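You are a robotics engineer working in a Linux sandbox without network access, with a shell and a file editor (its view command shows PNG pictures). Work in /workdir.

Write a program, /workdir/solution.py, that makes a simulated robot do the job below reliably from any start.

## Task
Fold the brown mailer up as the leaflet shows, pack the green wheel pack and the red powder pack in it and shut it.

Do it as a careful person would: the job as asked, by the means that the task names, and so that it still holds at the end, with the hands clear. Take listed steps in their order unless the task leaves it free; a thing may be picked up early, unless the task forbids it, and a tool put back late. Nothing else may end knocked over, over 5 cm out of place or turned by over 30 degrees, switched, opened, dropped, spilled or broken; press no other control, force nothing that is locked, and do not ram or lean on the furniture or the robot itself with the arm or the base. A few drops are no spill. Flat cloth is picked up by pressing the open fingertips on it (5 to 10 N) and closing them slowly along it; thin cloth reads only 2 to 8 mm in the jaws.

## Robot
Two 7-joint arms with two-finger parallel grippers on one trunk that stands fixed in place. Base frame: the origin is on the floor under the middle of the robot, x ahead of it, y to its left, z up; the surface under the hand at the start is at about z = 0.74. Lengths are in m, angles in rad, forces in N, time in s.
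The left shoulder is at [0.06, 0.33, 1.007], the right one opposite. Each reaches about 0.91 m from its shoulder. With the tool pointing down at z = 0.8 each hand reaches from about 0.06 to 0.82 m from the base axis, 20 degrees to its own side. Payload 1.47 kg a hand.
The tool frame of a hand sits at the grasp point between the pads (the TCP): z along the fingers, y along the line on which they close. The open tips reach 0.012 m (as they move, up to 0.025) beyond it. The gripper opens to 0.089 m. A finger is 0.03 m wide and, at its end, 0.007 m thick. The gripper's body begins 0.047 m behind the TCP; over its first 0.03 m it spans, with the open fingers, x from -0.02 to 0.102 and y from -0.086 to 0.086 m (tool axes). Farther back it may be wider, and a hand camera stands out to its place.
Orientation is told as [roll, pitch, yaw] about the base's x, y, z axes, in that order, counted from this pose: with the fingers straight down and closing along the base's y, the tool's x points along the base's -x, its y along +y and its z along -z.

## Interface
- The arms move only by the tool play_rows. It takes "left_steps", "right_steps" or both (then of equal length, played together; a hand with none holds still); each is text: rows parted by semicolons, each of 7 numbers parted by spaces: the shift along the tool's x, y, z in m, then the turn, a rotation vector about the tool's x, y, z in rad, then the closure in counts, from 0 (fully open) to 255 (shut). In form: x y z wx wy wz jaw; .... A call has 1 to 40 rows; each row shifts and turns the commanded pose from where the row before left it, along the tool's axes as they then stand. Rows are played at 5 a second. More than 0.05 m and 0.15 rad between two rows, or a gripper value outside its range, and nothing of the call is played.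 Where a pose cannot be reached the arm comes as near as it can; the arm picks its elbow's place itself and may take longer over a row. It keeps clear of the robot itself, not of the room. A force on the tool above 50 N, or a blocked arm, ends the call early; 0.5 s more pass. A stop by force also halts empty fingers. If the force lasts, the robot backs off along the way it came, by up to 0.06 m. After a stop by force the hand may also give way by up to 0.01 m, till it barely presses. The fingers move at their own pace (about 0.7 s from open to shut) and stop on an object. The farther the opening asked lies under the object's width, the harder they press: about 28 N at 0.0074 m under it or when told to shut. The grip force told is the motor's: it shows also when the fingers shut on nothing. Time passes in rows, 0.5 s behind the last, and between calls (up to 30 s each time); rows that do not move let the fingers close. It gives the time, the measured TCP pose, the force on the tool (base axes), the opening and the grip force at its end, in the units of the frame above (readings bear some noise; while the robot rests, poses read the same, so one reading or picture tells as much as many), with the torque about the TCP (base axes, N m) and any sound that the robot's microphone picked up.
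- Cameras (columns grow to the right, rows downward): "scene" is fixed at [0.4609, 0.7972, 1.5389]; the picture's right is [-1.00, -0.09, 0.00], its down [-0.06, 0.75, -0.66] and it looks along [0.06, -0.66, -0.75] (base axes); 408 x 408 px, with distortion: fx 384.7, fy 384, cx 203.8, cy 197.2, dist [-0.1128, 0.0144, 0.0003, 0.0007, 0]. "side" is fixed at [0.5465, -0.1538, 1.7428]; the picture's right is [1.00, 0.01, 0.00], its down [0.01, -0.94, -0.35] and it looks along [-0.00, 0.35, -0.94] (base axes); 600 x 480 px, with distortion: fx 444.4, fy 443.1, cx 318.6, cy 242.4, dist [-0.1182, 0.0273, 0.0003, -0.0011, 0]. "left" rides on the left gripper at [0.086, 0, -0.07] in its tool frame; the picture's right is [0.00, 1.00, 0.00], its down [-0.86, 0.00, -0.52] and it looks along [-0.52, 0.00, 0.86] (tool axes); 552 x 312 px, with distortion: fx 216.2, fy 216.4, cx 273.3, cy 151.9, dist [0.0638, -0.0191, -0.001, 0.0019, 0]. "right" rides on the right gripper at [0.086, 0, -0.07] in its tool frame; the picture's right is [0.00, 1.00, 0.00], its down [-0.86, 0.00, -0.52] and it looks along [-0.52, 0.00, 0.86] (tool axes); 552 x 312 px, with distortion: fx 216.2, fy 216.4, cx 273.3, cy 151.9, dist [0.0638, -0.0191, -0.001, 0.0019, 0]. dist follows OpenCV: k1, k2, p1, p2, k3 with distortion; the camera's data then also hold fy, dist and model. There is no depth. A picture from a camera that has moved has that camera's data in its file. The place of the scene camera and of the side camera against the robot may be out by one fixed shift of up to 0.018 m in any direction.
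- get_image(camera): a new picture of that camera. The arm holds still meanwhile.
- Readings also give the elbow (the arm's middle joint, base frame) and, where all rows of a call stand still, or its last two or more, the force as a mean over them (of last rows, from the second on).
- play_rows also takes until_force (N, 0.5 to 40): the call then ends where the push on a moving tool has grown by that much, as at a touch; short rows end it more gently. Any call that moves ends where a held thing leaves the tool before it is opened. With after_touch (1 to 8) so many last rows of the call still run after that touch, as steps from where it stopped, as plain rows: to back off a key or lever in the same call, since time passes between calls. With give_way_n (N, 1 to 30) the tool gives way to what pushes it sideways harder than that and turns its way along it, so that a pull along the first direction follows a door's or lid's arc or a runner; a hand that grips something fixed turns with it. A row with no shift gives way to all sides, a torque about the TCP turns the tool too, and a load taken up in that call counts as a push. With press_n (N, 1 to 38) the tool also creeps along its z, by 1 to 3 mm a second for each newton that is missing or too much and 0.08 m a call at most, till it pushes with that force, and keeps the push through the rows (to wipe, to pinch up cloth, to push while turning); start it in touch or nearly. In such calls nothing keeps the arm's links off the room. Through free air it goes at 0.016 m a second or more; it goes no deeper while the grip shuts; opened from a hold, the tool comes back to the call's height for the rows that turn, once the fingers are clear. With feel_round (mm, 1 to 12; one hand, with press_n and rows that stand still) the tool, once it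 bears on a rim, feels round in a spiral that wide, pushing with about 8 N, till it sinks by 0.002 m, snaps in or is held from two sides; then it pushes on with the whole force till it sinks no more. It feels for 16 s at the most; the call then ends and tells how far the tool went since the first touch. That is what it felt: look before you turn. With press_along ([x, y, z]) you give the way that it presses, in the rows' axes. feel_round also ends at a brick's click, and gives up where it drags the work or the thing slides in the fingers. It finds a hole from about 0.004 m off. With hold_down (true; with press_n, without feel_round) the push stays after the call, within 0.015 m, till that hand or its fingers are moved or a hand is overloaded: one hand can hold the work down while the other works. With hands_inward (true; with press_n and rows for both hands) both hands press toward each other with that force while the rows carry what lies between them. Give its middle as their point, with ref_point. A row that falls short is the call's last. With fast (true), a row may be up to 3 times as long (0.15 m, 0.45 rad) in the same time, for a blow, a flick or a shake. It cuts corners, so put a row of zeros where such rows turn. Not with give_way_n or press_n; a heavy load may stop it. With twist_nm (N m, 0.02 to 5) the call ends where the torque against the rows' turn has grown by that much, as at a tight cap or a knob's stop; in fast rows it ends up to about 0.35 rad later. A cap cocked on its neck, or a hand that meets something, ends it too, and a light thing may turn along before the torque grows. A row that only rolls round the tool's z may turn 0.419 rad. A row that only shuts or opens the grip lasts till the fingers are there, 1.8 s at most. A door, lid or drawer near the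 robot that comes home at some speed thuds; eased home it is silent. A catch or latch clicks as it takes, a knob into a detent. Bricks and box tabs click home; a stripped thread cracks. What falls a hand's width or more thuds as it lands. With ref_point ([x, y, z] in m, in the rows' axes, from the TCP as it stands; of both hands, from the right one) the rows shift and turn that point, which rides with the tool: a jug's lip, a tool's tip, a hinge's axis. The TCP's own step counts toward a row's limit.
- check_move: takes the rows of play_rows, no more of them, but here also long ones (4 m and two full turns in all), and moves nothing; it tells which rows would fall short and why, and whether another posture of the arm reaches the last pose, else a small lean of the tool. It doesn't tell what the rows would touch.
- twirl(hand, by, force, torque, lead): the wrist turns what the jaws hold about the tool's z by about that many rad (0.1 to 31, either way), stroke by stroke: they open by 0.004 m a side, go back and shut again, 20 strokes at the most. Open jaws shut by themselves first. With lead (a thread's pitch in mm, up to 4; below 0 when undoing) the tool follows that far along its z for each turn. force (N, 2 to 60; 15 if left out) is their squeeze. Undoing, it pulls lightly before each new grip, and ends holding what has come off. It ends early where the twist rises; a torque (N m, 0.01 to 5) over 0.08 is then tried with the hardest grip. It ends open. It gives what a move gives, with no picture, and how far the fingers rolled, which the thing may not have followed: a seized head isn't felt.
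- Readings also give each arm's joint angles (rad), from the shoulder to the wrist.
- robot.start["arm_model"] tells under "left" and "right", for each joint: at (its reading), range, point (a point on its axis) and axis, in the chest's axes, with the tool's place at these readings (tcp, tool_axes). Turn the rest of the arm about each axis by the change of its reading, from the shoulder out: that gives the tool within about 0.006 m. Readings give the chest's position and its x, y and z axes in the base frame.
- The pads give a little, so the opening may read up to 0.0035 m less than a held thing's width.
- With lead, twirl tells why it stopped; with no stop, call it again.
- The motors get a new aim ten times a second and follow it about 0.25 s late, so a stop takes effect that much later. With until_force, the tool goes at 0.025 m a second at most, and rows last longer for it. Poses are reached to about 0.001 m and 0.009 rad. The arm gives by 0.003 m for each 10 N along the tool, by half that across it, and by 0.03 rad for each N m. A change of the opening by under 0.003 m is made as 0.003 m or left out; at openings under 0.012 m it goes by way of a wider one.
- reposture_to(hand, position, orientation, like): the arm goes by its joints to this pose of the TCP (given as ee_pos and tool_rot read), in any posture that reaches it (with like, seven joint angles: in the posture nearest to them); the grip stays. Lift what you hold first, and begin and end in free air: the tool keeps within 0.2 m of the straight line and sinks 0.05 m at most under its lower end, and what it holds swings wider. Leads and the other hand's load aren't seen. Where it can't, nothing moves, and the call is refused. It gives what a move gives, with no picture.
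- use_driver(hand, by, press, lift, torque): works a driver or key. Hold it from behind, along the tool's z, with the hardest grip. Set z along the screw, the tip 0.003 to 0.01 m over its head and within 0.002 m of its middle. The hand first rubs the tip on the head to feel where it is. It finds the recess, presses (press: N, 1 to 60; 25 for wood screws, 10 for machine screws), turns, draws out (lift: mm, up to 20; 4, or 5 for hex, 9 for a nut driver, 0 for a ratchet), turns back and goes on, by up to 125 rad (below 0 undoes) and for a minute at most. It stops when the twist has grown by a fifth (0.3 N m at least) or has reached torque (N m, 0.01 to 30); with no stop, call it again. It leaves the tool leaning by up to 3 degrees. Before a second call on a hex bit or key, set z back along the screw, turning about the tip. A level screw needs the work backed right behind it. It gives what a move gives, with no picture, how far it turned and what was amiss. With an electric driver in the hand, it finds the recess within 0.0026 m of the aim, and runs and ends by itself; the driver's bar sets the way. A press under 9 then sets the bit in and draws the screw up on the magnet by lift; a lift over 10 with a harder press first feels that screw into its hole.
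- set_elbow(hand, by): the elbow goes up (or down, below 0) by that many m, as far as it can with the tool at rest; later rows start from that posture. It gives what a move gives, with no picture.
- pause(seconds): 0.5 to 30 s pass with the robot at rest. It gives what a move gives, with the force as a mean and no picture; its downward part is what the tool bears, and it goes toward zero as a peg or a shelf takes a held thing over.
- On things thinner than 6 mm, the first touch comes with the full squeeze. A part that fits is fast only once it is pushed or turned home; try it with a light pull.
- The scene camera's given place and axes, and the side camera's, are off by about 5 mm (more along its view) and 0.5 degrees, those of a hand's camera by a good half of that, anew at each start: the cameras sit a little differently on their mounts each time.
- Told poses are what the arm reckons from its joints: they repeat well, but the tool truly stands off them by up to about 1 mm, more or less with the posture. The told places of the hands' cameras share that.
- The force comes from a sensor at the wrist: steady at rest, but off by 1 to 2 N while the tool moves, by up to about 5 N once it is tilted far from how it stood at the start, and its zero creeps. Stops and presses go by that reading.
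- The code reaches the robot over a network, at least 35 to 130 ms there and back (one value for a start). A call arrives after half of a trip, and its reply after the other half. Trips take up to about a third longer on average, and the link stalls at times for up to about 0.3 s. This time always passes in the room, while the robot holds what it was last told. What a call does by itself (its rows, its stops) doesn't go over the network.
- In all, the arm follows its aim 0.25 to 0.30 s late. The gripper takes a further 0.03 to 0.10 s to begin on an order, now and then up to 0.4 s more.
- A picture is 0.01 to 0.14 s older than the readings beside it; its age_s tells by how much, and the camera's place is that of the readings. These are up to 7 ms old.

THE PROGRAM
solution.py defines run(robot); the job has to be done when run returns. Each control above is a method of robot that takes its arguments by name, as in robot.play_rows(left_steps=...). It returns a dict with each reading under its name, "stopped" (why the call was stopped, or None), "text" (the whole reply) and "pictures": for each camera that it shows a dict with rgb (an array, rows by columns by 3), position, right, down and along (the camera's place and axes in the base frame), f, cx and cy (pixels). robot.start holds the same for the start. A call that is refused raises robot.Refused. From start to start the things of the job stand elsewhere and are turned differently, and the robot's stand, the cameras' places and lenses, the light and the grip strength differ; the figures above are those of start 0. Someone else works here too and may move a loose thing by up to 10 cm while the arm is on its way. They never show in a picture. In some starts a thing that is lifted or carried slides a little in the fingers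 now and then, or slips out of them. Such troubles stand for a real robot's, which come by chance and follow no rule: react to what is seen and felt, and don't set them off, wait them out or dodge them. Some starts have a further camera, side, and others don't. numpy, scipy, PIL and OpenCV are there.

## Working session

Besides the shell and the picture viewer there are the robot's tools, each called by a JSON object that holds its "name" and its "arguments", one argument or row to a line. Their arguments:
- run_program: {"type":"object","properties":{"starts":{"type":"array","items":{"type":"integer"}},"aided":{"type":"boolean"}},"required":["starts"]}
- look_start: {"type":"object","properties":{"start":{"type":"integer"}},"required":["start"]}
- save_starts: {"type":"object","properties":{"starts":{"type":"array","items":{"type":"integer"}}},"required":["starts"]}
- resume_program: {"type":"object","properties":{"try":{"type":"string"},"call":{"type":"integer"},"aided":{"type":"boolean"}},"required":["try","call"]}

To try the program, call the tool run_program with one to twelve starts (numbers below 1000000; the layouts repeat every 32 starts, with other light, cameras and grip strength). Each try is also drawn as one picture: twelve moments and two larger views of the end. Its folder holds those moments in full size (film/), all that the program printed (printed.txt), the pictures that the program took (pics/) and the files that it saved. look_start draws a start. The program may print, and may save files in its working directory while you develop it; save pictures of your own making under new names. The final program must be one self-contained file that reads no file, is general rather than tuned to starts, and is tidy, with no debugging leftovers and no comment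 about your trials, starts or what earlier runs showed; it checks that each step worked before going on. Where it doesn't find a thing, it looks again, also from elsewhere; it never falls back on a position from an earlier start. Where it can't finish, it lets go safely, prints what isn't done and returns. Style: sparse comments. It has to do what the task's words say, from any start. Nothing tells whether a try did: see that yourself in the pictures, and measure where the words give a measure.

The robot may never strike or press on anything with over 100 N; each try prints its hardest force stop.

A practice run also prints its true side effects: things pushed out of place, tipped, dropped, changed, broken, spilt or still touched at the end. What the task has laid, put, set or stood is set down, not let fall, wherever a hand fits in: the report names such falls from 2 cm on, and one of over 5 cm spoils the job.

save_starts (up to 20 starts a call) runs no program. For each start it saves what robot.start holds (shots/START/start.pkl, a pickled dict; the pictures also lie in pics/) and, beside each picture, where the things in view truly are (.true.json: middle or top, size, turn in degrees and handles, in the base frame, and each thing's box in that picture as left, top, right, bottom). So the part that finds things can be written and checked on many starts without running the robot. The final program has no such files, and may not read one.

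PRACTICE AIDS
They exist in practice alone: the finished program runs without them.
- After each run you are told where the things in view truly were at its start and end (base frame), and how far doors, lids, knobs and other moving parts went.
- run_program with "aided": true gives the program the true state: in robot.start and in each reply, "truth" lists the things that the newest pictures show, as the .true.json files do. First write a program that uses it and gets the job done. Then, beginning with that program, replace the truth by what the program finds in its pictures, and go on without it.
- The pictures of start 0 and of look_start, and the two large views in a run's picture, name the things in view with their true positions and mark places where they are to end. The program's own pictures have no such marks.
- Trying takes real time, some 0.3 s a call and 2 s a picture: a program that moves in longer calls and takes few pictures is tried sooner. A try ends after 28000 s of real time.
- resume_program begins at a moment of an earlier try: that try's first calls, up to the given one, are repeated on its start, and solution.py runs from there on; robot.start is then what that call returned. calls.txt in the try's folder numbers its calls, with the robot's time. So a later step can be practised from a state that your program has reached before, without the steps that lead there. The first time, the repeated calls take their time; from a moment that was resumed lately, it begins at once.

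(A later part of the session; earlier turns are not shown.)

{"name": "run_program", "arguments": {
  "starts": [33,35,36,37,38,48,50,51,52,53,54,55]
}}

```text
start 33: the program ran to its end; ended at 870 s after 361 calls; force stops 0; side effects: none; picture: runs/079_start33/film.png
truly, at the start (base frame, m): brown mailer middle [0.631, 0.02, 0.741], turned 40.0 degrees; green wheel pack middle [0.588, 0.315, 0.75], turned 48.0 degrees; brown mailer inside top [0.628, 0.023, 0.743], turned 40.0 degrees; red powder pack middle [0.618, -0.249, 0.749], turned -30.0 degrees; brown mailer left inner wall middle [0.49, -0.099, 0.741], turned to 0.0 degrees (shut 90.0, open 0.0); brown mailer left wall top middle [0.516, -0.077, 0.741], turned to 0.0 degrees (shut 90.0, open 0.0); brown mailer tuck flap middle [0.469, 0.211, 0.741], turned to -0.0 degrees (shut 90.0, open 0.0); brown mailer left lid wing middle [0.448, 0.088, 0.741], turned to 0.0 degrees (shut 90.0, open 0.0); brown mailer lid middle [0.521, 0.15, 0.741], turned to -0.0 degrees (shut 90.0, open 0.0); brown mailer left outer wall middle [0.543, -0.054, 0.741], turned to -0.0 degrees (shut 90.0, open 0.0); brown mailer left back ear middle [0.497, 0.017, 0.741], turned to 0.0 degrees (shut 90.0, open 0.0); brown mailer left front ear middle [0.606, -0.111, 0.741], turned to -0.0 degrees (shut 90.0, open 0.0); brown mailer back wall middle [0.575, 0.086, 0.741], turned to -0.0 degrees (shut 90.0, open 0.0); brown mailer right lid wing middle [0.594, 0.211, 0.741], turned to 0.0 degrees (shut 90.0, open 0.0); brown mailer right back ear middle [0.656, 0.151, 0.741], turned to 0.0 degrees (shut 90.0, open 0.0); brown mailer front wall middle [0.686, -0.045, 0.741], turned to 0.0 degrees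 (shut 90.0, open 0.0)
truly, at the end (base frame, m): brown mailer middle [0.575, 0.001, 0.741], turned -91.0 degrees; green wheel pack middle [0.576, 0.034, 0.753], turned 3.0 degrees; brown mailer inside top [0.579, 0.001, 0.743], turned -91.0 degrees; red powder pack middle [0.575, -0.033, 0.752], turned -4.0 degrees; brown mailer right wall top middle [0.574, -0.079, 0.805], turned to 84.5 degrees (shut 90.0, open 0.0); brown mailer left wall top middle [0.577, 0.081, 0.805], turned to 84.8 degrees (shut 90.0, open 0.0); brown mailer right lid wing middle [0.576, -0.069, 0.78], turned to 93.8 degrees (shut 90.0, open 0.0); brown mailer right outer wall middle [0.574, -0.082, 0.773], turned to 89.6 degrees (shut 90.0, open 0.0); brown mailer right inner wall middle [0.574, -0.075, 0.774], turned to 94.8 degrees (shut 90.0, open 0.0); brown mailer right front ear middle [0.544, -0.078, 0.772], turned to 89.5 degrees (shut 90.0, open 0.0); brown mailer right back ear middle [0.604, -0.079, 0.772], turned to 89.5 degrees (shut 90.0, open 0.0); brown mailer left lid wing middle [0.578, 0.072, 0.78], turned to 92.7 degrees (shut 90.0, open 0.0); brown mailer left outer wall middle [0.577, 0.085, 0.773], turned to 89.6 degrees (shut 90.0, open 0.0); brown mailer left inner wall middle [0.577, 0.078, 0.774], turned to 94.5 degrees (shut 90.0, open 0.0); brown mailer lid middle [0.577, 0.001, 0.804], turned to 90.8 degrees (shut 90.0, open 0.0); brown mailer left front ear middle [0.547, 0.082, 0.772], turned to 89.5 degrees (shut 90.0, open 0.0)
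truly, parts that move: brown mailer left inner wall turns from 90 (shut) to 0 (open) degrees: 0 at the start, 0 to 109.4 on the way, 94.5 at the end; brown mailer left wall top turns from 90 (shut) to 0 (open) degrees: 0 at the start, -0.5 to 84.8 on the way, 84.8 at the end; brown mailer tuck flap turns from 90 (shut) to 0 (open) degrees: -0 at the start, -0 to 126.6 on the way, 88.7 at the end; brown mailer left lid wing turns from 90 (shut) to 0 (open) degrees: 0 at the start, 0 to 156.1 on the way, 92.7 at the end; brown mailer lid turns from 90 (shut) to 0 (open) degrees: -0 at the start, -3.2 to 91.4 on the way, 90.8 at the end; brown mailer left outer wall turns from 90 (shut) to 0 (open) degrees: -0 at the start, -0 to 90.4 on the way, 89.6 at the end; brown mailer left back ear turns from 90 (shut) to 0 (open) degrees: 0 at the start, -1.4 to 142.6 on the way, 89.5 at the end; brown mailer left front ear turns from 90 (shut) to 0 (open) degrees: -0 at the start, -0 to 141 on the way, 89.5 at the end
The mailer is folded, packed and shut.

start 35: the program ran to its end; ended at 813 s after 339 calls; force stops 0; side effects: none; picture: runs/079_start35/film.png
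truly, at the start (base frame, m): brown mailer middle [0.572, 0.066, 0.741], turned -130.0 degrees; green wheel pack middle [0.57, 0.44, 0.75], turned -115.0 degrees; brown mailer inside top [0.575, 0.063, 0.743], turned -130.0 degrees; red powder pack middle [0.584, -0.228, 0.749], turned -38.0 degrees; brown mailer left front ear middle [0.575, 0.199, 0.741], turned to -0.0 degrees (shut 90.0, open 0.0); brown mailer right inner wall middle [0.453, -0.075, 0.741], turned to 0.0 degrees (shut 90.0, open 0.0); brown mailer front wall middle [0.507, 0.121, 0.741], turned to 0.0 degrees (shut 90.0, open 0.0); brown mailer right wall top middle [0.475, -0.048, 0.741], turned to 0.0 degrees (shut 90.0, open 0.0); brown mailer right outer wall middle [0.498, -0.022, 0.741], turned to -0.0 degrees (shut 90.0, open 0.0); brown mailer right front ear middle [0.441, 0.041, 0.741], turned to -0.0 degrees (shut 90.0, open 0.0); brown mailer left outer wall middle [0.646, 0.154, 0.741], turned to -0.0 degrees (shut 90.0, open 0.0); brown mailer left wall top middle [0.669, 0.18, 0.741], turned to 0.0 degrees (shut 90.0, open 0.0); brown mailer right back ear middle [0.569, -0.068, 0.741], turned to 0.0 degrees (shut 90.0, open 0.0); brown mailer left inner wall middle [0.691, 0.206, 0.741], turned to 0.0 degrees (shut 90.0, open 0.0); brown mailer right lid wing middle [0.64, -0.116, 0.741], turned to 0.0 degrees (shut 90.0, open 0.0); brown mailer left back ear middle [0.703, 0.091, 0.741], turned to 0.0 degrees (shut 90.0, open 0.0)
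truly, at the end (base frame, m): brown mailer middle [0.574, 0.001, 0.741], turned -91.0 degrees; brown mailer inside top [0.578, 0.001, 0.743], turned -91.0 degrees; red powder pack middle [0.574, -0.036, 0.752], turned 175.0 degrees; brown mailer right wall top middle [0.572, -0.079, 0.805], turned to 83.5 degrees (shut 90.0, open 0.0); brown mailer left wall top middle [0.576, 0.082, 0.805], turned to 80.5 degrees (shut 90.0, open 0.0); brown mailer right lid wing middle [0.573, -0.07, 0.78], turned to 91.7 degrees (shut 90.0, open 0.0); brown mailer right outer wall middle [0.572, -0.082, 0.773], turned to 89.6 degrees (shut 90.0, open 0.0); brown mailer right front ear middle [0.541, -0.078, 0.772], turned to 89.5 degrees (shut 90.0, open 0.0); brown mailer right inner wall middle [0.572, -0.075, 0.774], turned to 95.8 degrees (shut 90.0, open 0.0); brown mailer right back ear middle [0.602, -0.079, 0.771], turned to 89.5 degrees (shut 90.0, open 0.0); brown mailer left lid wing middle [0.577, 0.072, 0.78], turned to 92.4 degrees (shut 90.0, open 0.0); brown mailer left outer wall middle [0.576, 0.085, 0.773], turned to 89.6 degrees (shut 90.0, open 0.0); brown mailer left inner wall middle [0.576, 0.078, 0.775], turned to 98.8 degrees (shut 90.0, open 0.0); brown mailer left front ear middle [0.545, 0.082, 0.772], turned to 89.5 degrees (shut 90.0, open 0.0); brown mailer lid middle [0.575, 0.001, 0.803], turned to 91.3 degrees (shut 90.0, open 0.0); brown mailer left back ear middle [0.606, 0.081, 0.771], turned to 89.5 degrees (shut 90.0, open 0.0)
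truly, parts that move: brown mailer left front ear turns from 90 (shut) to 0 (open) degrees: -0 at the start, -0 to 142.1 on the way, 89.5 at the end; brown mailer right inner wall turns from 90 (shut) to 0 (open) degrees: 0 at the start, 0 to 108.3 on the way, 95.8 at the end; brown mailer front wall turns from 90 (shut) to 0 (open) degrees: 0 at the start, 0 to 131.8 on the way, 89.8 at the end; brown mailer right wall top turns from 90 (shut) to 0 (open) degrees: 0 at the start, 0 to 83.6 on the way, 83.5 at the end; brown mailer right outer wall turns from 90 (shut) to 0 (open) degrees: -0 at the start, -0 to 90.4 on the way, 89.6 at the end; brown mailer right front ear turns from 90 (shut) to 0 (open) degrees: -0 at the start, -0 to 144.8 on the way, 89.5 at the end; brown mailer left outer wall turns from 90 (shut) to 0 (open) degrees: -0 at the start, -0 to 90.4 on the way, 89.6 at the end; brown mailer left wall top turns from 90 (shut) to 0 (open) degrees: 0 at the start, -0.5 to 80.5 on the way, 80.5 at the end
The mailer is folded, packed and shut.

start 36: the program ran to its end; ended at 261 s after 150 calls; force stops 1, the hardest at 50 N; side effects: none; picture: runs/079_start36/film.png
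truly, at the start (base frame, m): brown mailer middle [0.547, 0.012, 0.741], turned -104.0 degrees; green wheel pack middle [0.6, 0.312, 0.75], turned -20.0 degrees; brown mailer inside top [0.551, 0.011, 0.743], turned -104.0 degrees; red powder pack middle [0.57, -0.27, 0.749], turned 171.0 degrees; brown mailer right inner wall middle [0.502, -0.166, 0.741], turned to 0.0 degrees (shut 90.0, open 0.0); brown mailer right wall top middle [0.51, -0.133, 0.741], turned to 0.0 degrees (shut 90.0, open 0.0); brown mailer right front ear middle [0.44, -0.068, 0.741], turned to -0.0 degrees (shut 90.0, open 0.0); brown mailer right outer wall middle [0.519, -0.099, 0.741], turned to -0.0 degrees (shut 90.0, open 0.0); brown mailer left front ear middle [0.492, 0.133, 0.741], turned to -0.0 degrees (shut 90.0, open 0.0); brown mailer right back ear middle [0.603, -0.109, 0.741], turned to 0.0 degrees (shut 90.0, open 0.0); brown mailer front wall middle [0.465, 0.033, 0.741], turned to 0.0 degrees (shut 90.0, open 0.0); brown mailer left outer wall middle [0.576, 0.123, 0.741], turned to -0.0 degrees (shut 90.0, open 0.0); brown mailer left wall top middle [0.584, 0.157, 0.741], turned to 0.0 degrees (shut 90.0, open 0.0); brown mailer left inner wall middle [0.593, 0.19, 0.741], turned to 0.0 degrees (shut 90.0, open 0.0); brown mailer right lid wing middle [0.688, -0.122, 0.741], turned to 0.0 degrees (shut 90.0, open 0.0); brown mailer left back ear middle [0.655, 0.092, 0.741], turned to 0.0 degrees (shut 90.0, open 0.0)
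truly, at the end (base frame, m): brown mailer middle [0.499, -0.006, 0.741], turned -83.0 degrees; green wheel pack middle [0.6, 0.312, 0.75], turned -20.0 degrees; brown mailer inside top [0.503, -0.005, 0.743], turned -83.0 degrees; red powder pack middle [0.572, -0.3, 0.749], turned 172.0 degrees; brown mailer right lid wing middle [0.679, -0.08, 0.742], turned to 0.0 degrees (shut 90.0, open 0.0); brown mailer left front ear middle [0.427, 0.09, 0.771], turned to 0.0 degrees (shut 90.0, open 0.0); brown mailer tuck flap middle [0.747, 0.024, 0.742], turned to 0.0 degrees (shut 90.0, open 0.0); brown mailer lid middle [0.667, 0.014, 0.742], turned to -0.1 degrees (shut 90.0, open 0.0); brown mailer left outer wall middle [0.486, 0.109, 0.742], turned to 0.0 degrees (shut 90.0, open 0.0); brown mailer left wall top middle [0.481, 0.143, 0.742], turned to -0.0 degrees (shut 90.0, open 0.0); brown mailer left inner wall middle [0.477, 0.177, 0.742], turned to -0.0 degrees (shut 90.0, open 0.0); brown mailer right back ear middle [0.595, -0.099, 0.742], turned to 0.3 degrees (shut 90.0, open 0.0); brown mailer front wall middle [0.439, -0.013, 0.772], turned to 78.5 degrees (shut 90.0, open 0.0); brown mailer left back ear middle [0.57, 0.107, 0.742], turned to 0.2 degrees (shut 90.0, open 0.0); brown mailer back wall middle [0.584, 0.004, 0.742], turned to 0.0 degrees (shut 90.0, open 0.0); brown mailer left lid wing middle [0.656, 0.109, 0.742], turned to 0.0 degrees (shut 90.0, open 0.0)
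truly, parts that move: brown mailer right inner wall turns from 90 (shut) to 0 (open) degrees: 0 at the start, 0 to 0 on the way, -0 at the end; brown mailer right wall top turns from 90 (shut) to 0 (open) degrees: 0 at the start, 0 to 0 on the way, -0 at the end; brown mailer right front ear turns from 90 (shut) to 0 (open) degrees: -0 at the start, -0.1 to -0 on the way, -0 at the end; brown mailer right outer wall turns from 90 (shut) to 0 (open) degrees: -0 at the start, -0 to 0.2 on the way, 0.1 at the end; brown mailer left front ear turns from 90 (shut) to 0 (open) degrees: -0 at the start, -0 to -0 on the way, 0 at the end; brown mailer right back ear turns from 90 (shut) to 0 (open) degrees: 0 at the start, 0 to 0.3 on the way, 0.3 at the end; brown mailer front wall turns from 90 (shut) to 0 (open) degrees: 0 at the start, -0.1 to 132.4 on the way, 78.5 at the end; brown mailer left outer wall turns from 90 (shut) to 0 (open) degrees: -0 at the start, -0 to 0.3 on the way, 0 at the end
Could not raise the front wall: the arm was stopped (stopped in row 1 (left hand): the force on the tool passed its limit at 50 N (the readings are from after the stop); the commanded pose is now the measured one).
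Could not raise the front wall: the front stands at 9 degrees.
Could not raise the front wall: the front stands at 9 degrees.
Could not raise the back wall: a pose was out of reach.
Could not raise the back wall: a pose was out of reach.
Could not raise the back wall: a pose was out of reach.
Could not raise the back wall: a pose was out of reach.
Not done: raise the back wall, fold the left back ear, fold the left front ear, fold the right back ear, fold the right front ear, raise the right side, roll the right side, raise the left side, roll the left side, pack the red powder pack, pack the green wheel pack, slide the tray back, fold the right wing, fold the left wing, fold the tuck, shut the lid.

start 37: the program ran to its end; ended at 837 s after 347 calls; force stops 0; side effects: none; picture: runs/079_start37/film.png
truly, at the start (base frame, m): brown mailer middle [0.629, 0.005, 0.741], turned 137.0 degrees; green wheel pack middle [0.632, 0.312, 0.75], turned 158.0 degrees; brown mailer inside top [0.626, 0.002, 0.743], turned 137.0 degrees; red powder pack middle [0.62, -0.305, 0.749], turned -106.0 degrees; brown mailer right front ear middle [0.611, 0.137, 0.741], turned to -0.0 degrees (shut 90.0, open 0.0); brown mailer tuck flap middle [0.458, -0.177, 0.741], turned to -0.0 degrees (shut 90.0, open 0.0); brown mailer right inner wall middle [0.495, 0.131, 0.741], turned to 0.0 degrees (shut 90.0, open 0.0); brown mailer right wall top middle [0.52, 0.108, 0.741], turned to 0.0 degrees (shut 90.0, open 0.0); brown mailer right outer wall middle [0.545, 0.084, 0.741], turned to -0.0 degrees (shut 90.0, open 0.0); brown mailer lid middle [0.513, -0.118, 0.741], turned to -0.0 degrees (shut 90.0, open 0.0); brown mailer right lid wing middle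 [0.444, -0.053, 0.741], turned to 0.0 degrees (shut 90.0, open 0.0); brown mailer front wall middle [0.688, 0.067, 0.741], turned to 0.0 degrees (shut 90.0, open 0.0); brown mailer left lid wing middle [0.582, -0.184, 0.741], turned to 0.0 degrees (shut 90.0, open 0.0); brown mailer back wall middle [0.57, -0.057, 0.741], turned to -0.0 degrees (shut 90.0, open 0.0); brown mailer right back ear middle [0.496, 0.015, 0.741], turned to 0.0 degrees (shut 90.0, open 0.0); brown mailer left back ear middle [0.647, -0.127, 0.741], turned to 0.0 degrees (shut 90.0, open 0.0)
truly, at the end (base frame, m): brown mailer middle [0.572, 0.0, 0.741], turned -91.0 degrees; green wheel pack middle [0.575, 0.032, 0.753], turned -177.0 degrees; brown mailer inside top [0.576, 0.0, 0.743], turned -91.0 degrees; red powder pack middle [0.572, -0.037, 0.752], turned -4.0 degrees; brown mailer right wall top middle [0.571, -0.08, 0.805], turned to 81.9 degrees (shut 90.0, open 0.0); brown mailer left wall top middle [0.573, 0.08, 0.805], turned to 84.7 degrees (shut 90.0, open 0.0); brown mailer right lid wing middle [0.573, -0.071, 0.779], turned to 92.2 degrees (shut 90.0, open 0.0); brown mailer right outer wall middle [0.571, -0.084, 0.773], turned to 89.6 degrees (shut 90.0, open 0.0); brown mailer right inner wall middle [0.571, -0.077, 0.774], turned to 97.4 degrees (shut 90.0, open 0.0); brown mailer right front ear middle [0.541, -0.08, 0.772], turned to 89.5 degrees (shut 90.0, open 0.0); brown mailer right back ear middle [0.601, -0.081, 0.771], turned to 89.5 degrees (shut 90.0, open 0.0); brown mailer left lid wing middle [0.574, 0.071, 0.779], turned to 91.3 degrees (shut 90.0, open 0.0); brown mailer left outer wall middle [0.573, 0.083, 0.773], turned to 89.6 degrees (shut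 90.0, open 0.0); brown mailer left inner wall middle [0.573, 0.076, 0.774], turned to 94.6 degrees (shut 90.0, open 0.0); brown mailer left front ear middle [0.543, 0.08, 0.772], turned to 89.5 degrees (shut 90.0, open 0.0); brown mailer lid middle [0.573, 0.0, 0.803], turned to 91.5 degrees (shut 90.0, open 0.0)
truly, parts that move: brown mailer right front ear turns from 90 (shut) to 0 (open) degrees: -0 at the start, -0 to 145.6 on the way, 89.5 at the end; brown mailer tuck flap turns from 90 (shut) to 0 (open) degrees: -0 at the start, -0 to 123.9 on the way, 88.1 at the end; brown mailer right inner wall turns from 90 (shut) to 0 (open) degrees: 0 at the start, 0 to 108.9 on the way, 97.4 at the end; brown mailer right wall top turns from 90 (shut) to 0 (open) degrees: 0 at the start, 0 to 81.9 on the way, 81.9 at the end; brown mailer right outer wall turns from 90 (shut) to 0 (open) degrees: -0 at the start, -0 to 90.4 on the way, 89.6 at the end; brown mailer lid turns from 90 (shut) to 0 (open) degrees: -0 at the start, -3.2 to 91.5 on the way, 91.5 at the end; brown mailer right lid wing turns from 90 (shut) to 0 (open) degrees: 0 at the start, -0.6 to 155.1 on the way, 92.2 at the end; brown mailer front wall turns from 90 (shut) to 0 (open) degrees: 0 at the start, 0 to 132.1 on the way, 89.7 at the end
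The mailer is folded, packed and shut.

start 38: the program ran to its end; ended at 782 s after 324 calls; force stops 0; side effects: none; picture: runs/079_start38/film.png
truly, at the start (base frame, m): brown mailer middle [0.505, -0.071, 0.741], turned -129.0 degrees; green wheel pack middle [0.544, 0.305, 0.75], turned 30.0 degrees; brown mailer inside top [0.508, -0.074, 0.743], turned -129.0 degrees; red powder pack middle [0.5, -0.364, 0.749], turned -144.0 degrees; brown mailer right inner wall middle [0.388, -0.214, 0.741], turned to 0.0 degrees (shut 90.0, open 0.0); brown mailer right wall top middle [0.41, -0.188, 0.741], turned to 0.0 degrees (shut 90.0, open 0.0); brown mailer right outer wall middle [0.432, -0.161, 0.741], turned to -0.0 degrees (shut 90.0, open 0.0); brown mailer right back ear middle [0.504, -0.205, 0.741], turned to 0.0 degrees (shut 90.0, open 0.0); brown mailer right front ear middle [0.374, -0.099, 0.741], turned to -0.0 degrees (shut 90.0, open 0.0); brown mailer right lid wing middle [0.576, -0.252, 0.741], turned to 0.0 degrees (shut 90.0, open 0.0); brown mailer back wall middle [0.571, -0.126, 0.741], turned to -0.0 degrees (shut 90.0, open 0.0); brown mailer front wall middle [0.439, -0.018, 0.741], turned to 0.0 degrees (shut 90.0, open 0.0); brown mailer left front ear middle [0.505, 0.062, 0.741], turned to -0.0 degrees (shut 90.0, open 0.0); brown mailer lid middle [0.636, -0.178, 0.741], turned to -0.0 degrees (shut 90.0, open 0.0); brown mailer left outer wall middle [0.577, 0.018, 0.741], turned to -0.0 degrees (shut 90.0, open 0.0); brown mailer left wall top middle [0.599, 0.045, 0.741], turned to 0.0 degrees (shut 90.0, open 0.0)
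truly, at the end (base frame, m): brown mailer middle [0.573, 0.0, 0.741], turned -91.0 degrees; green wheel pack middle [0.574, 0.032, 0.753], turned 4.0 degrees; brown mailer inside top [0.577, 0.0, 0.743], turned -91.0 degrees; red powder pack middle [0.574, -0.037, 0.752], turned 175.0 degrees; brown mailer right wall top middle [0.571, -0.08, 0.805], turned to 82.5 degrees (shut 90.0, open 0.0); brown mailer left wall top middle [0.575, 0.08, 0.805], turned to 81.4 degrees (shut 90.0, open 0.0); brown mailer right lid wing middle [0.573, -0.071, 0.78], turned to 91.8 degrees (shut 90.0, open 0.0); brown mailer right outer wall middle [0.571, -0.084, 0.773], turned to 89.6 degrees (shut 90.0, open 0.0); brown mailer right inner wall middle [0.571, -0.077, 0.774], turned to 96.8 degrees (shut 90.0, open 0.0); brown mailer right back ear middle [0.601, -0.081, 0.771], turned to 89.5 degrees (shut 90.0, open 0.0); brown mailer left lid wing middle [0.576, 0.071, 0.78], turned to 92.6 degrees (shut 90.0, open 0.0); brown mailer left outer wall middle [0.575, 0.083, 0.773], turned to 89.6 degrees (shut 90.0, open 0.0); brown mailer left inner wall middle [0.575, 0.076, 0.775], turned to 97.9 degrees (shut 90.0, open 0.0); brown mailer left front ear middle [0.545, 0.081, 0.772], turned to 89.5 degrees (shut 90.0, open 0.0); brown mailer lid middle [0.574, 0.0, 0.803], turned to 91.0 degrees (shut 90.0, open 0.0); brown mailer left back ear middle [0.605, 0.079, 0.771], turned to 89.5 degrees (shut 90.0, open 0.0)
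truly, parts that move: brown mailer right inner wall turns from 90 (shut) to 0 (open) degrees: 0 at the start, 0 to 108.8 on the way, 96.8 at the end; brown mailer right wall top turns from 90 (shut) to 0 (open) degrees: 0 at the start, 0 to 82.5 on the way, 82.5 at the end; brown mailer right outer wall turns from 90 (shut) to 0 (open) degrees: -0 at the start, -0 to 90.4 on the way, 89.6 at the end; brown mailer right back ear turns from 90 (shut) to 0 (open) degrees: 0 at the start, -1.1 to 142.2 on the way, 89.5 at the end; brown mailer right front ear turns from 90 (shut) to 0 (open) degrees: -0 at the start, -0.1 to 143.8 on the way, 89.5 at the end; brown mailer right lid wing turns from 90 (shut) to 0 (open) degrees: 0 at the start, -0.8 to 154.4 on the way, 91.8 at the end; brown mailer back wall turns from 90 (shut) to 0 (open) degrees: -0 at the start, -0 to 90.8 on the way, 90.4 at the end; brown mailer front wall turns from 90 (shut) to 0 (open) degrees: 0 at the start, 0 to 131.1 on the way, 90 at the end
The mailer is folded, packed and shut.

start 48: the program ran to its end; ended at 806 s after 337 calls; force stops 0; side effects: none; picture: runs/079_start48/film.png
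truly, at the start (base frame, m): brown mailer middle [0.496, 0.01, 0.741], turned -77.0 degrees; green wheel pack middle [0.481, 0.347, 0.75], turned 61.0 degrees; brown mailer inside top [0.499, 0.011, 0.743], turned -77.0 degrees; red powder pack middle [0.504, -0.293, 0.749], turned -54.0 degrees; brown mailer left inner wall middle [0.454, 0.189, 0.741], turned to 0.0 degrees (shut 90.0, open 0.0); brown mailer right inner wall middle [0.537, -0.17, 0.741], turned to 0.0 degrees (shut 90.0, open 0.0); brown mailer right front ear middle [0.437, -0.11, 0.741], turned to -0.0 degrees (shut 90.0, open 0.0); brown mailer left wall top middle [0.462, 0.156, 0.741], turned to 0.0 degrees (shut 90.0, open 0.0); brown mailer right wall top middle [0.529, -0.136, 0.741], turned to 0.0 degrees (shut 90.0, open 0.0); brown mailer right outer wall middle [0.522, -0.102, 0.741], turned to -0.0 degrees (shut 90.0, open 0.0); brown mailer left outer wall middle [0.47, 0.122, 0.741], turned to -0.0 degrees (shut 90.0, open 0.0); brown mailer left back ear middle [0.554, 0.13, 0.741], turned to 0.0 degrees (shut 90.0, open 0.0); brown mailer left front ear middle [0.39, 0.092, 0.741], turned to -0.0 degrees (shut 90.0, open 0.0); brown mailer right back ear middle [0.601, -0.072, 0.741], turned to 0.0 degrees (shut 90.0, open 0.0); brown mailer front wall middle [0.413, -0.01, 0.741], turned to 0.0 degrees (shut 90.0, open 0.0); brown mailer left lid wing middle [0.639, 0.141, 0.741], turned to 0.0 degrees (shut 90.0, open 0.0)
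truly, at the end (base frame, m): brown mailer middle [0.571, 0.0, 0.741], turned -91.0 degrees; green wheel pack middle [0.573, 0.033, 0.753], turned 3.0 degrees; brown mailer inside top [0.575, 0.0, 0.743], turned -91.0 degrees; red powder pack middle [0.57, -0.036, 0.752], turned -5.0 degrees; brown mailer right wall top middle [0.57, -0.08, 0.805], turned to 84.7 degrees (shut 90.0, open 0.0); brown mailer left wall top middle [0.572, 0.081, 0.805], turned to 84.2 degrees (shut 90.0, open 0.0); brown mailer right lid wing middle [0.572, -0.07, 0.78], turned to 93.1 degrees (shut 90.0, open 0.0); brown mailer right outer wall middle [0.57, -0.083, 0.773], turned to 89.6 degrees (shut 90.0, open 0.0); brown mailer right front ear middle [0.54, -0.079, 0.772], turned to 89.5 degrees (shut 90.0, open 0.0); brown mailer right inner wall middle [0.57, -0.076, 0.774], turned to 94.6 degrees (shut 90.0, open 0.0); brown mailer right back ear middle [0.6, -0.08, 0.771], turned to 89.5 degrees (shut 90.0, open 0.0); brown mailer left lid wing middle [0.573, 0.072, 0.78], turned to 91.4 degrees (shut 90.0, open 0.0); brown mailer left outer wall middle [0.572, 0.084, 0.773], turned to 89.6 degrees (shut 90.0, open 0.0); brown mailer left inner wall middle [0.572, 0.077, 0.774], turned to 95.1 degrees (shut 90.0, open 0.0); brown mailer left front ear middle [0.542, 0.081, 0.772], turned to 89.5 degrees (shut 90.0, open 0.0); brown mailer lid middle [0.572, 0.0, 0.803], turned to 91.2 degrees (shut 90.0, open 0.0)
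truly, parts that move: brown mailer left inner wall turns from 90 (shut) to 0 (open) degrees: 0 at the start, 0 to 110.6 on the way, 95.1 at the end; brown mailer right inner wall turns from 90 (shut) to 0 (open) degrees: 0 at the start, 0 to 109.5 on the way, 94.6 at the end; brown mailer right front ear turns from 90 (shut) to 0 (open) degrees: -0 at the start, -0 to 144.8 on the way, 89.5 at the end; brown mailer left wall top turns from 90 (shut) to 0 (open) degrees: 0 at the start, -0.5 to 84.2 on the way, 84.2 at the end; brown mailer right wall top turns from 90 (shut) to 0 (open) degrees: 0 at the start, 0 to 84.7 on the way, 84.7 at the end; brown mailer right outer wall turns from 90 (shut) to 0 (open) degrees: -0 at the start, -0 to 90.4 on the way, 89.6 at the end; brown mailer left outer wall turns from 90 (shut) to 0 (open) degrees: -0 at the start, -0 to 90.4 on the way, 89.6 at the end; brown mailer left back ear turns from 90 (shut) to 0 (open) degrees: 0 at the start, -1.5 to 140 on the way, 89.5 at the end
The mailer is folded, packed and shut.

start 50: the program ran to its end; ended at 72 s after 52 calls; force stops 0; side effects: none; picture: runs/079_start50/film.png
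truly, at the start (base frame, m): brown mailer middle [0.581, 0.054, 0.741], turned -88.0 degrees; green wheel pack middle [0.692, 0.29, 0.75], turned 37.0 degrees; brown mailer inside top [0.585, 0.054, 0.743], turned -88.0 degrees; red powder pack middle [0.63, -0.276, 0.749], turned -20.0 degrees; brown mailer left front ear middle [0.494, 0.156, 0.741], turned to -0.0 degrees (shut 90.0, open 0.0); brown mailer left inner wall middle [0.576, 0.238, 0.741], turned to 0.0 degrees (shut 90.0, open 0.0); brown mailer left wall top middle [0.577, 0.204, 0.741], turned to 0.0 degrees (shut 90.0, open 0.0); brown mailer left outer wall middle [0.578, 0.169, 0.741], turned to -0.0 degrees (shut 90.0, open 0.0); brown mailer front wall middle [0.496, 0.052, 0.741], turned to 0.0 degrees (shut 90.0, open 0.0); brown mailer left back ear middle [0.663, 0.16, 0.741], turned to 0.0 degrees (shut 90.0, open 0.0)
truly, at the end (base frame, m): brown mailer middle [0.581, 0.054, 0.741], turned -88.0 degrees; green wheel pack middle [0.692, 0.29, 0.75], turned 37.0 degrees; brown mailer inside top [0.585, 0.054, 0.743], turned -88.0 degrees; red powder pack middle [0.63, -0.276, 0.749], turned -20.0 degrees; brown mailer front wall middle [0.496, 0.052, 0.741], turned to 0.0 degrees (shut 90.0, open 0.0); brown mailer right front ear middle [0.5, -0.052, 0.741], turned to -0.0 degrees (shut 90.0, open 0.0); brown mailer right outer wall middle [0.584, -0.061, 0.741], turned to -0.0 degrees (shut 90.0, open 0.0); brown mailer right inner wall middle [0.586, -0.13, 0.741], turned to 0.0 degrees (shut 90.0, open 0.0); brown mailer back wall middle [0.667, 0.056, 0.741], turned to -0.0 degrees (shut 90.0, open 0.0); brown mailer right wall top middle [0.585, -0.096, 0.741], turned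 to 0.0 degrees (shut 90.0, open 0.0); brown mailer left front ear middle [0.494, 0.156, 0.741], turned to -0.0 degrees (shut 90.0, open 0.0); brown mailer left outer wall middle [0.578, 0.169, 0.741], turned to -0.0 degrees (shut 90.0, open 0.0); brown mailer right back ear middle [0.668, -0.047, 0.741], turned to 0.0 degrees (shut 90.0, open 0.0); brown mailer left wall top middle [0.577, 0.204, 0.741], turned to 0.0 degrees (shut 90.0, open 0.0); brown mailer left back ear middle [0.663, 0.16, 0.741], turned to 0.0 degrees (shut 90.0, open 0.0); brown mailer left inner wall middle [0.576, 0.238, 0.741], turned to 0.0 degrees (shut 90.0, open 0.0)
truly, parts that move: brown mailer left front ear turns from 90 (shut) to 0 (open) degrees: -0 at the start, -0 to -0 on the way, -0 at the end; brown mailer left inner wall turns from 90 (shut) to 0 (open) degrees: 0 at the start, 0 to 0 on the way, 0 at the end; brown mailer left wall top turns from 90 (shut) to 0 (open) degrees: 0 at the start, 0 to 0 on the way, 0 at the end; brown mailer left outer wall turns from 90 (shut) to 0 (open) degrees: -0 at the start, -0 to -0 on the way, -0 at the end; brown mailer front wall turns from 90 (shut) to 0 (open) degrees: 0 at the start, 0 to 0 on the way, 0 at the end; brown mailer left back ear turns from 90 (shut) to 0 (open) degrees: 0 at the start, 0 to 0 on the way, 0 at the end; brown mailer right wall top turns from 90 (shut) to 0 (open) degrees: 0 at the start, 0 to 0 on the way, 0 at the end; brown mailer right inner wall turns from 90 (shut) to 0 (open) degrees: 0 at the start, 0 to 0 on the way, 0 at the end
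Could not set the blank out: the blank is not seen.
Could not set the blank out: the blank is not seen.
Could not set the blank out: the blank is not seen.
Could not set the blank out: the blank is not seen.
Not done: set the blank out, raise the front wall, raise the back wall, fold the left back ear, fold the left front ear, fold the right back ear, fold the right front ear, raise the right side, roll the right side, raise the left side, roll the left side, pack the red powder pack, pack the green wheel pack, slide the tray back, fold the right wing, fold the left wing, fold the tuck, shut the lid.

start 51: the program ran to its end; ended at 801 s after 333 calls; force stops 0; side effects: none; picture: runs/079_start51/film.png
truly, at the start (base frame, m): brown mailer middle [0.535, 0.072, 0.741], turned -60.0 degrees; green wheel pack middle [0.649, 0.416, 0.75], turned 85.0 degrees; brown mailer inside top [0.539, 0.074, 0.743], turned -60.0 degrees; red powder pack middle [0.589, -0.23, 0.749], turned -132.0 degrees; brown mailer right inner wall middle [0.627, -0.088, 0.741], turned to 0.0 degrees (shut 90.0, open 0.0); brown mailer right wall top middle [0.61, -0.058, 0.741], turned to 0.0 degrees (shut 90.0, open 0.0); brown mailer left inner wall middle [0.443, 0.231, 0.741], turned to 0.0 degrees (shut 90.0, open 0.0); brown mailer left wall top middle [0.46, 0.201, 0.741], turned to 0.0 degrees (shut 90.0, open 0.0); brown mailer right front ear middle [0.514, -0.06, 0.741], turned to -0.0 degrees (shut 90.0, open 0.0); brown mailer left outer wall middle [0.478, 0.171, 0.741], turned to -0.0 degrees (shut 90.0, open 0.0); brown mailer left front ear middle [0.41, 0.119, 0.741], turned to -0.0 degrees (shut 90.0, open 0.0); brown mailer right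 outer wall middle [0.593, -0.028, 0.741], turned to -0.0 degrees (shut 90.0, open 0.0); brown mailer left back ear middle [0.556, 0.203, 0.741], turned to 0.0 degrees (shut 90.0, open 0.0); brown mailer front wall middle [0.461, 0.029, 0.741], turned to 0.0 degrees (shut 90.0, open 0.0); brown mailer right back ear middle [0.66, 0.024, 0.741], turned to 0.0 degrees (shut 90.0, open 0.0); brown mailer back wall middle [0.609, 0.114, 0.741], turned to -0.0 degrees (shut 90.0, open 0.0)
truly, at the end (base frame, m): brown mailer middle [0.575, 0.001, 0.741], turned -91.0 degrees; green wheel pack middle [0.578, 0.032, 0.753], turned 2.0 degrees; brown mailer inside top [0.579, 0.001, 0.743], turned -91.0 degrees; red powder pack middle [0.577, -0.037, 0.752], turned 175.0 degrees; brown mailer right wall top middle [0.574, -0.079, 0.805], turned to 82.8 degrees (shut 90.0, open 0.0); brown mailer left wall top middle [0.577, 0.081, 0.805], turned to 83.8 degrees (shut 90.0, open 0.0); brown mailer right lid wing middle [0.575, -0.07, 0.78], turned to 92.1 degrees (shut 90.0, open 0.0); brown mailer right outer wall middle [0.573, -0.083, 0.773], turned to 89.6 degrees (shut 90.0, open 0.0); brown mailer right front ear middle [0.543, -0.079, 0.772], turned to 89.5 degrees (shut 90.0, open 0.0); brown mailer right inner wall middle [0.574, -0.076, 0.774], turned to 96.5 degrees (shut 90.0, open 0.0); brown mailer right back ear middle [0.603, -0.08, 0.771], turned to 89.5 degrees (shut 90.0, open 0.0); brown mailer left lid wing middle [0.579, 0.072, 0.78], turned to 92.5 degrees (shut 90.0, open 0.0); brown mailer left outer wall middle [0.578, 0.084, 0.773], turned to 89.6 degrees (shut 90.0, open 0.0); brown mailer left inner wall middle [0.577, 0.077, 0.774], turned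 to 95.5 degrees (shut 90.0, open 0.0); brown mailer left front ear middle [0.547, 0.082, 0.772], turned to 89.5 degrees (shut 90.0, open 0.0); brown mailer lid middle [0.577, 0.001, 0.803], turned to 91.2 degrees (shut 90.0, open 0.0)
truly, parts that move: brown mailer right inner wall turns from 90 (shut) to 0 (open) degrees: 0 at the start, 0 to 109.2 on the way, 96.5 at the end; brown mailer right wall top turns from 90 (shut) to 0 (open) degrees: 0 at the start, 0 to 82.8 on the way, 82.8 at the end; brown mailer left inner wall turns from 90 (shut) to 0 (open) degrees: 0 at the start, 0 to 109.7 on the way, 95.5 at the end; brown mailer left wall top turns from 90 (shut) to 0 (open) degrees: 0 at the start, -0.5 to 84.6 on the way, 83.8 at the end; brown mailer right front ear turns from 90 (shut) to 0 (open) degrees: -0 at the start, -0 to 142.8 on the way, 89.5 at the end; brown mailer left outer wall turns from 90 (shut) to 0 (open) degrees: -0 at the start, -0 to 90.4 on the way, 89.6 at the end; brown mailer left front ear turns from 90 (shut) to 0 (open) degrees: -0 at the start, -0.1 to 142 on the way, 89.5 at the end; brown mailer right outer wall turns from 90 (shut) to 0 (open) degrees: -0 at the start, -0 to 90.4 on the way, 89.6 at the end
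The mailer is folded, packed and shut.

start 52: the program ran to its end; ended at 864 s after 365 calls; force stops 0; side effects: none; picture: runs/079_start52/film.png
truly, at the start (base frame, m): brown mailer middle [0.499, 0.034, 0.741], turned -101.0 degrees; green wheel pack middle [0.536, 0.452, 0.75], turned -69.0 degrees; brown mailer inside top [0.503, 0.033, 0.743], turned -101.0 degrees; red powder pack middle [0.541, -0.193, 0.749], turned -101.0 degrees; brown mailer right inner wall middle [0.465, -0.147, 0.741], turned to 0.0 degrees (shut 90.0, open 0.0); brown mailer right wall top middle [0.472, -0.113, 0.741], turned to 0.0 degrees (shut 90.0, open 0.0); brown mailer right outer wall middle [0.478, -0.079, 0.741], turned to -0.0 degrees (shut 90.0, open 0.0); brown mailer right front ear middle [0.397, -0.053, 0.741], turned to -0.0 degrees (shut 90.0, open 0.0); brown mailer right back ear middle [0.563, -0.084, 0.741], turned to 0.0 degrees (shut 90.0, open 0.0); brown mailer front wall middle [0.415, 0.049, 0.741], turned to 0.0 degrees (shut 90.0, open 0.0); brown mailer left front ear middle [0.435, 0.151, 0.741], turned to -0.0 degrees (shut 90.0, open 0.0); brown mailer back wall middle [0.583, 0.018, 0.741], turned to -0.0 degrees (shut 90.0, open 0.0); brown mailer right lid wing middle [0.648, -0.091, 0.741], turned to 0.0 degrees (shut 90.0, open 0.0); brown mailer left inner wall middle [0.533, 0.215, 0.741], turned to 0.0 degrees (shut 90.0, open 0.0); brown mailer left wall top middle [0.527, 0.181, 0.741], turned to 0.0 degrees (shut 90.0, open 0.0); brown mailer left outer wall middle [0.52, 0.147, 0.741], turned to -0.0 degrees (shut 90.0, open 0.0)
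truly, at the end (base frame, m): brown mailer middle [0.573, 0.0, 0.741], turned -90.0 degrees; green wheel pack middle [0.573, 0.032, 0.753], turned -176.0 degrees; brown mailer inside top [0.577, 0.0, 0.743], turned -90.0 degrees; red powder pack middle [0.575, -0.037, 0.752], turned 179.0 degrees; brown mailer right wall top middle [0.573, -0.08, 0.805], turned to 82.2 degrees (shut 90.0, open 0.0); brown mailer left wall top middle [0.573, 0.08, 0.805], turned to 84.8 degrees (shut 90.0, open 0.0); brown mailer right lid wing middle [0.574, -0.071, 0.78], turned to 92.1 degrees (shut 90.0, open 0.0); brown mailer right outer wall middle [0.573, -0.083, 0.773], turned to 89.6 degrees (shut 90.0, open 0.0); brown mailer right inner wall middle [0.573, -0.076, 0.774], turned to 97.1 degrees (shut 90.0, open 0.0); brown mailer right front ear middle [0.542, -0.08, 0.772], turned to 89.5 degrees (shut 90.0, open 0.0); brown mailer right back ear middle [0.603, -0.08, 0.771], turned to 89.5 degrees (shut 90.0, open 0.0); brown mailer left lid wing middle [0.574, 0.071, 0.78], turned to 91.9 degrees (shut 90.0, open 0.0); brown mailer left outer wall middle [0.573, 0.084, 0.773], turned to 89.6 degrees (shut 90.0, open 0.0); brown mailer left inner wall middle [0.573, 0.077, 0.774], turned to 94.5 degrees (shut 90.0, open 0.0); brown mailer left front ear middle [0.543, 0.08, 0.772], turned to 89.5 degrees (shut 90.0, open 0.0); brown mailer lid middle [0.574, 0.0, 0.803], turned to 91.3 degrees (shut 90.0, open 0.0)
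truly, parts that move: brown mailer right inner wall turns from 90 (shut) to 0 (open) degrees: 0 at the start, 0 to 109.1 on the way, 97.1 at the end; brown mailer right wall top turns from 90 (shut) to 0 (open) degrees: 0 at the start, 0 to 82.2 on the way, 82.2 at the end; brown mailer right outer wall turns from 90 (shut) to 0 (open) degrees: -0 at the start, -0 to 90.4 on the way, 89.6 at the end; brown mailer right front ear turns from 90 (shut) to 0 (open) degrees: -0 at the start, -0 to 144.3 on the way, 89.5 at the end; brown mailer right back ear turns from 90 (shut) to 0 (open) degrees: 0 at the start, -1.3 to 143.3 on the way, 89.5 at the end; brown mailer front wall turns from 90 (shut) to 0 (open) degrees: 0 at the start, 0 to 131.6 on the way, 90 at the end; brown mailer left front ear turns from 90 (shut) to 0 (open) degrees: -0 at the start, -0 to 142.9 on the way, 89.5 at the end; brown mailer back wall turns from 90 (shut) to 0 (open) degrees: -0 at the start, -0 to 91 on the way, 90.4 at the end
Could not pack the green wheel pack: the arm was stopped (stopped (left hand): the held thing left the tool; the commanded pose is now the measured one).
The mailer is folded, packed and shut.

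start 53: the program ran to its end; ended at 786 s after 319 calls; force stops 0; side effects: none; picture: runs/079_start53/film.png
truly, at the start (base frame, m): brown mailer middle [0.587, 0.112, 0.741], turned -99.0 degrees; green wheel pack middle [0.621, 0.408, 0.75], turned 48.0 degrees; brown mailer inside top [0.591, 0.112, 0.743], turned -99.0 degrees; red powder pack middle [0.626, -0.314, 0.749], turned -95.0 degrees; brown mailer left inner wall middle [0.614, 0.294, 0.741], turned to 0.0 degrees (shut 90.0, open 0.0); brown mailer left wall top middle [0.609, 0.26, 0.741], turned to 0.0 degrees (shut 90.0, open 0.0); brown mailer left front ear middle [0.519, 0.227, 0.741], turned to -0.0 degrees (shut 90.0, open 0.0); brown mailer left outer wall middle [0.604, 0.226, 0.741], turned to -0.0 degrees (shut 90.0, open 0.0); brown mailer right inner wall middle [0.559, -0.07, 0.741], turned to 0.0 degrees (shut 90.0, open 0.0); brown mailer right wall top middle [0.564, -0.036, 0.741], turned to 0.0 degrees (shut 90.0, open 0.0); brown mailer right front ear middle [0.488, 0.022, 0.741], turned to -0.0 degrees (shut 90.0, open 0.0); brown mailer left back ear middle [0.685, 0.202, 0.741], turned to 0.0 degrees (shut 90.0, open 0.0); brown mailer right outer wall middle [0.569, -0.002, 0.741], turned to -0.0 degrees (shut 90.0, open 0.0); brown mailer front wall middle [0.502, 0.125, 0.741], turned to 0.0 degrees (shut 90.0, open 0.0); brown mailer right back ear middle [0.654, -0.003, 0.741], turned to 0.0 degrees (shut 90.0, open 0.0); brown mailer back wall middle [0.671, 0.099, 0.741], turned to -0.0 degrees (shut 90.0, open 0.0)
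truly, at the end (base frame, m): brown mailer middle [0.573, 0.0, 0.741], turned -91.0 degrees; green wheel pack middle [0.576, 0.032, 0.753], turned 4.0 degrees; brown mailer inside top [0.577, 0.0, 0.743], turned -91.0 degrees; red powder pack middle [0.573, -0.037, 0.752], turned 175.0 degrees; brown mailer right wall top middle [0.572, -0.08, 0.805], turned to 84.4 degrees (shut 90.0, open 0.0); brown mailer left wall top middle [0.574, 0.081, 0.805], turned to 86.9 degrees (shut 90.0, open 0.0); brown mailer right lid wing middle [0.574, -0.07, 0.78], turned to 92.9 degrees (shut 90.0, open 0.0); brown mailer right outer wall middle [0.572, -0.083, 0.773], turned to 89.6 degrees (shut 90.0, open 0.0); brown mailer right front ear middle [0.542, -0.079, 0.772], turned to 89.5 degrees (shut 90.0, open 0.0); brown mailer right inner wall middle [0.572, -0.076, 0.774], turned to 94.9 degrees (shut 90.0, open 0.0); brown mailer right back ear middle [0.602, -0.08, 0.771], turned to 89.5 degrees (shut 90.0, open 0.0); brown mailer left lid wing middle [0.575, 0.071, 0.78], turned to 92.9 degrees (shut 90.0, open 0.0); brown mailer left outer wall middle [0.574, 0.084, 0.773], turned to 89.6 degrees (shut 90.0, open 0.0); brown mailer left inner wall middle [0.574, 0.077, 0.774], turned to 92.4 degrees (shut 90.0, open 0.0); brown mailer left front ear middle [0.544, 0.081, 0.772], turned to 89.5 degrees (shut 90.0, open 0.0); brown mailer lid middle [0.574, 0.0, 0.803], turned to 91.1 degrees (shut 90.0, open 0.0)
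truly, parts that move: brown mailer left inner wall turns from 90 (shut) to 0 (open) degrees: 0 at the start, 0 to 109.3 on the way, 92.4 at the end; brown mailer left wall top turns from 90 (shut) to 0 (open) degrees: 0 at the start, -0.5 to 87 on the way, 86.9 at the end; brown mailer left front ear turns from 90 (shut) to 0 (open) degrees: -0 at the start, -0 to 143.7 on the way, 89.5 at the end; brown mailer left outer wall turns from 90 (shut) to 0 (open) degrees: -0 at the start, -0 to 90.4 on the way, 89.6 at the end; brown mailer right inner wall turns from 90 (shut) to 0 (open) degrees: 0 at the start, 0 to 107 on the way, 94.9 at the end; brown mailer right wall top turns from 90 (shut) to 0 (open) degrees: 0 at the start, 0 to 84.4 on the way, 84.4 at the end; brown mailer right front ear turns from 90 (shut) to 0 (open) degrees: -0 at the start, -0 to 144 on the way, 89.5 at the end; brown mailer left back ear turns from 90 (shut) to 0 (open) degrees: 0 at the start, -1.5 to 142 on the way, 89.5 at the end
The mailer is folded, packed and shut.

start 54: the program ran to its end; ended at 854 s after 362 calls; force stops 0; side effects: none; picture: runs/079_start54/film.png
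truly, at the start (base frame, m): brown mailer middle [0.564, 0.103, 0.741], turned -123.0 degrees; green wheel pack middle [0.579, 0.419, 0.75], turned -11.0 degrees; brown mailer inside top [0.568, 0.101, 0.743], turned -123.0 degrees; red powder pack middle [0.555, -0.249, 0.749], turned -167.0 degrees; brown mailer right inner wall middle [0.466, -0.052, 0.741], turned to 0.0 degrees (shut 90.0, open 0.0); brown mailer right wall top middle [0.484, -0.023, 0.741], turned to 0.0 degrees (shut 90.0, open 0.0); brown mailer right outer wall middle [0.503, 0.006, 0.741], turned to -0.0 degrees (shut 90.0, open 0.0); brown mailer right back ear middle [0.58, -0.029, 0.741], turned to 0.0 degrees (shut 90.0, open 0.0); brown mailer right front ear middle [0.438, 0.061, 0.741], turned to -0.0 degrees (shut 90.0, open 0.0); brown mailer right lid wing middle [0.656, -0.068, 0.741], turned to 0.0 degrees (shut 90.0, open 0.0); brown mailer front wall middle [0.493, 0.149, 0.741], turned to 0.0 degrees (shut 90.0, open 0.0); brown mailer left front ear middle [0.549, 0.236, 0.741], turned to -0.0 degrees (shut 90.0, open 0.0); brown mailer back wall middle [0.637, 0.057, 0.741], turned to -0.0 degrees (shut 90.0, open 0.0); brown mailer lid middle [0.707, 0.012, 0.741], turned to -0.0 degrees (shut 90.0, open 0.0); brown mailer left outer wall middle [0.626, 0.2, 0.741], turned to -0.0 degrees (shut 90.0, open 0.0); brown mailer left wall top middle [0.645, 0.23, 0.741], turned to 0.0 degrees (shut 90.0, open 0.0)
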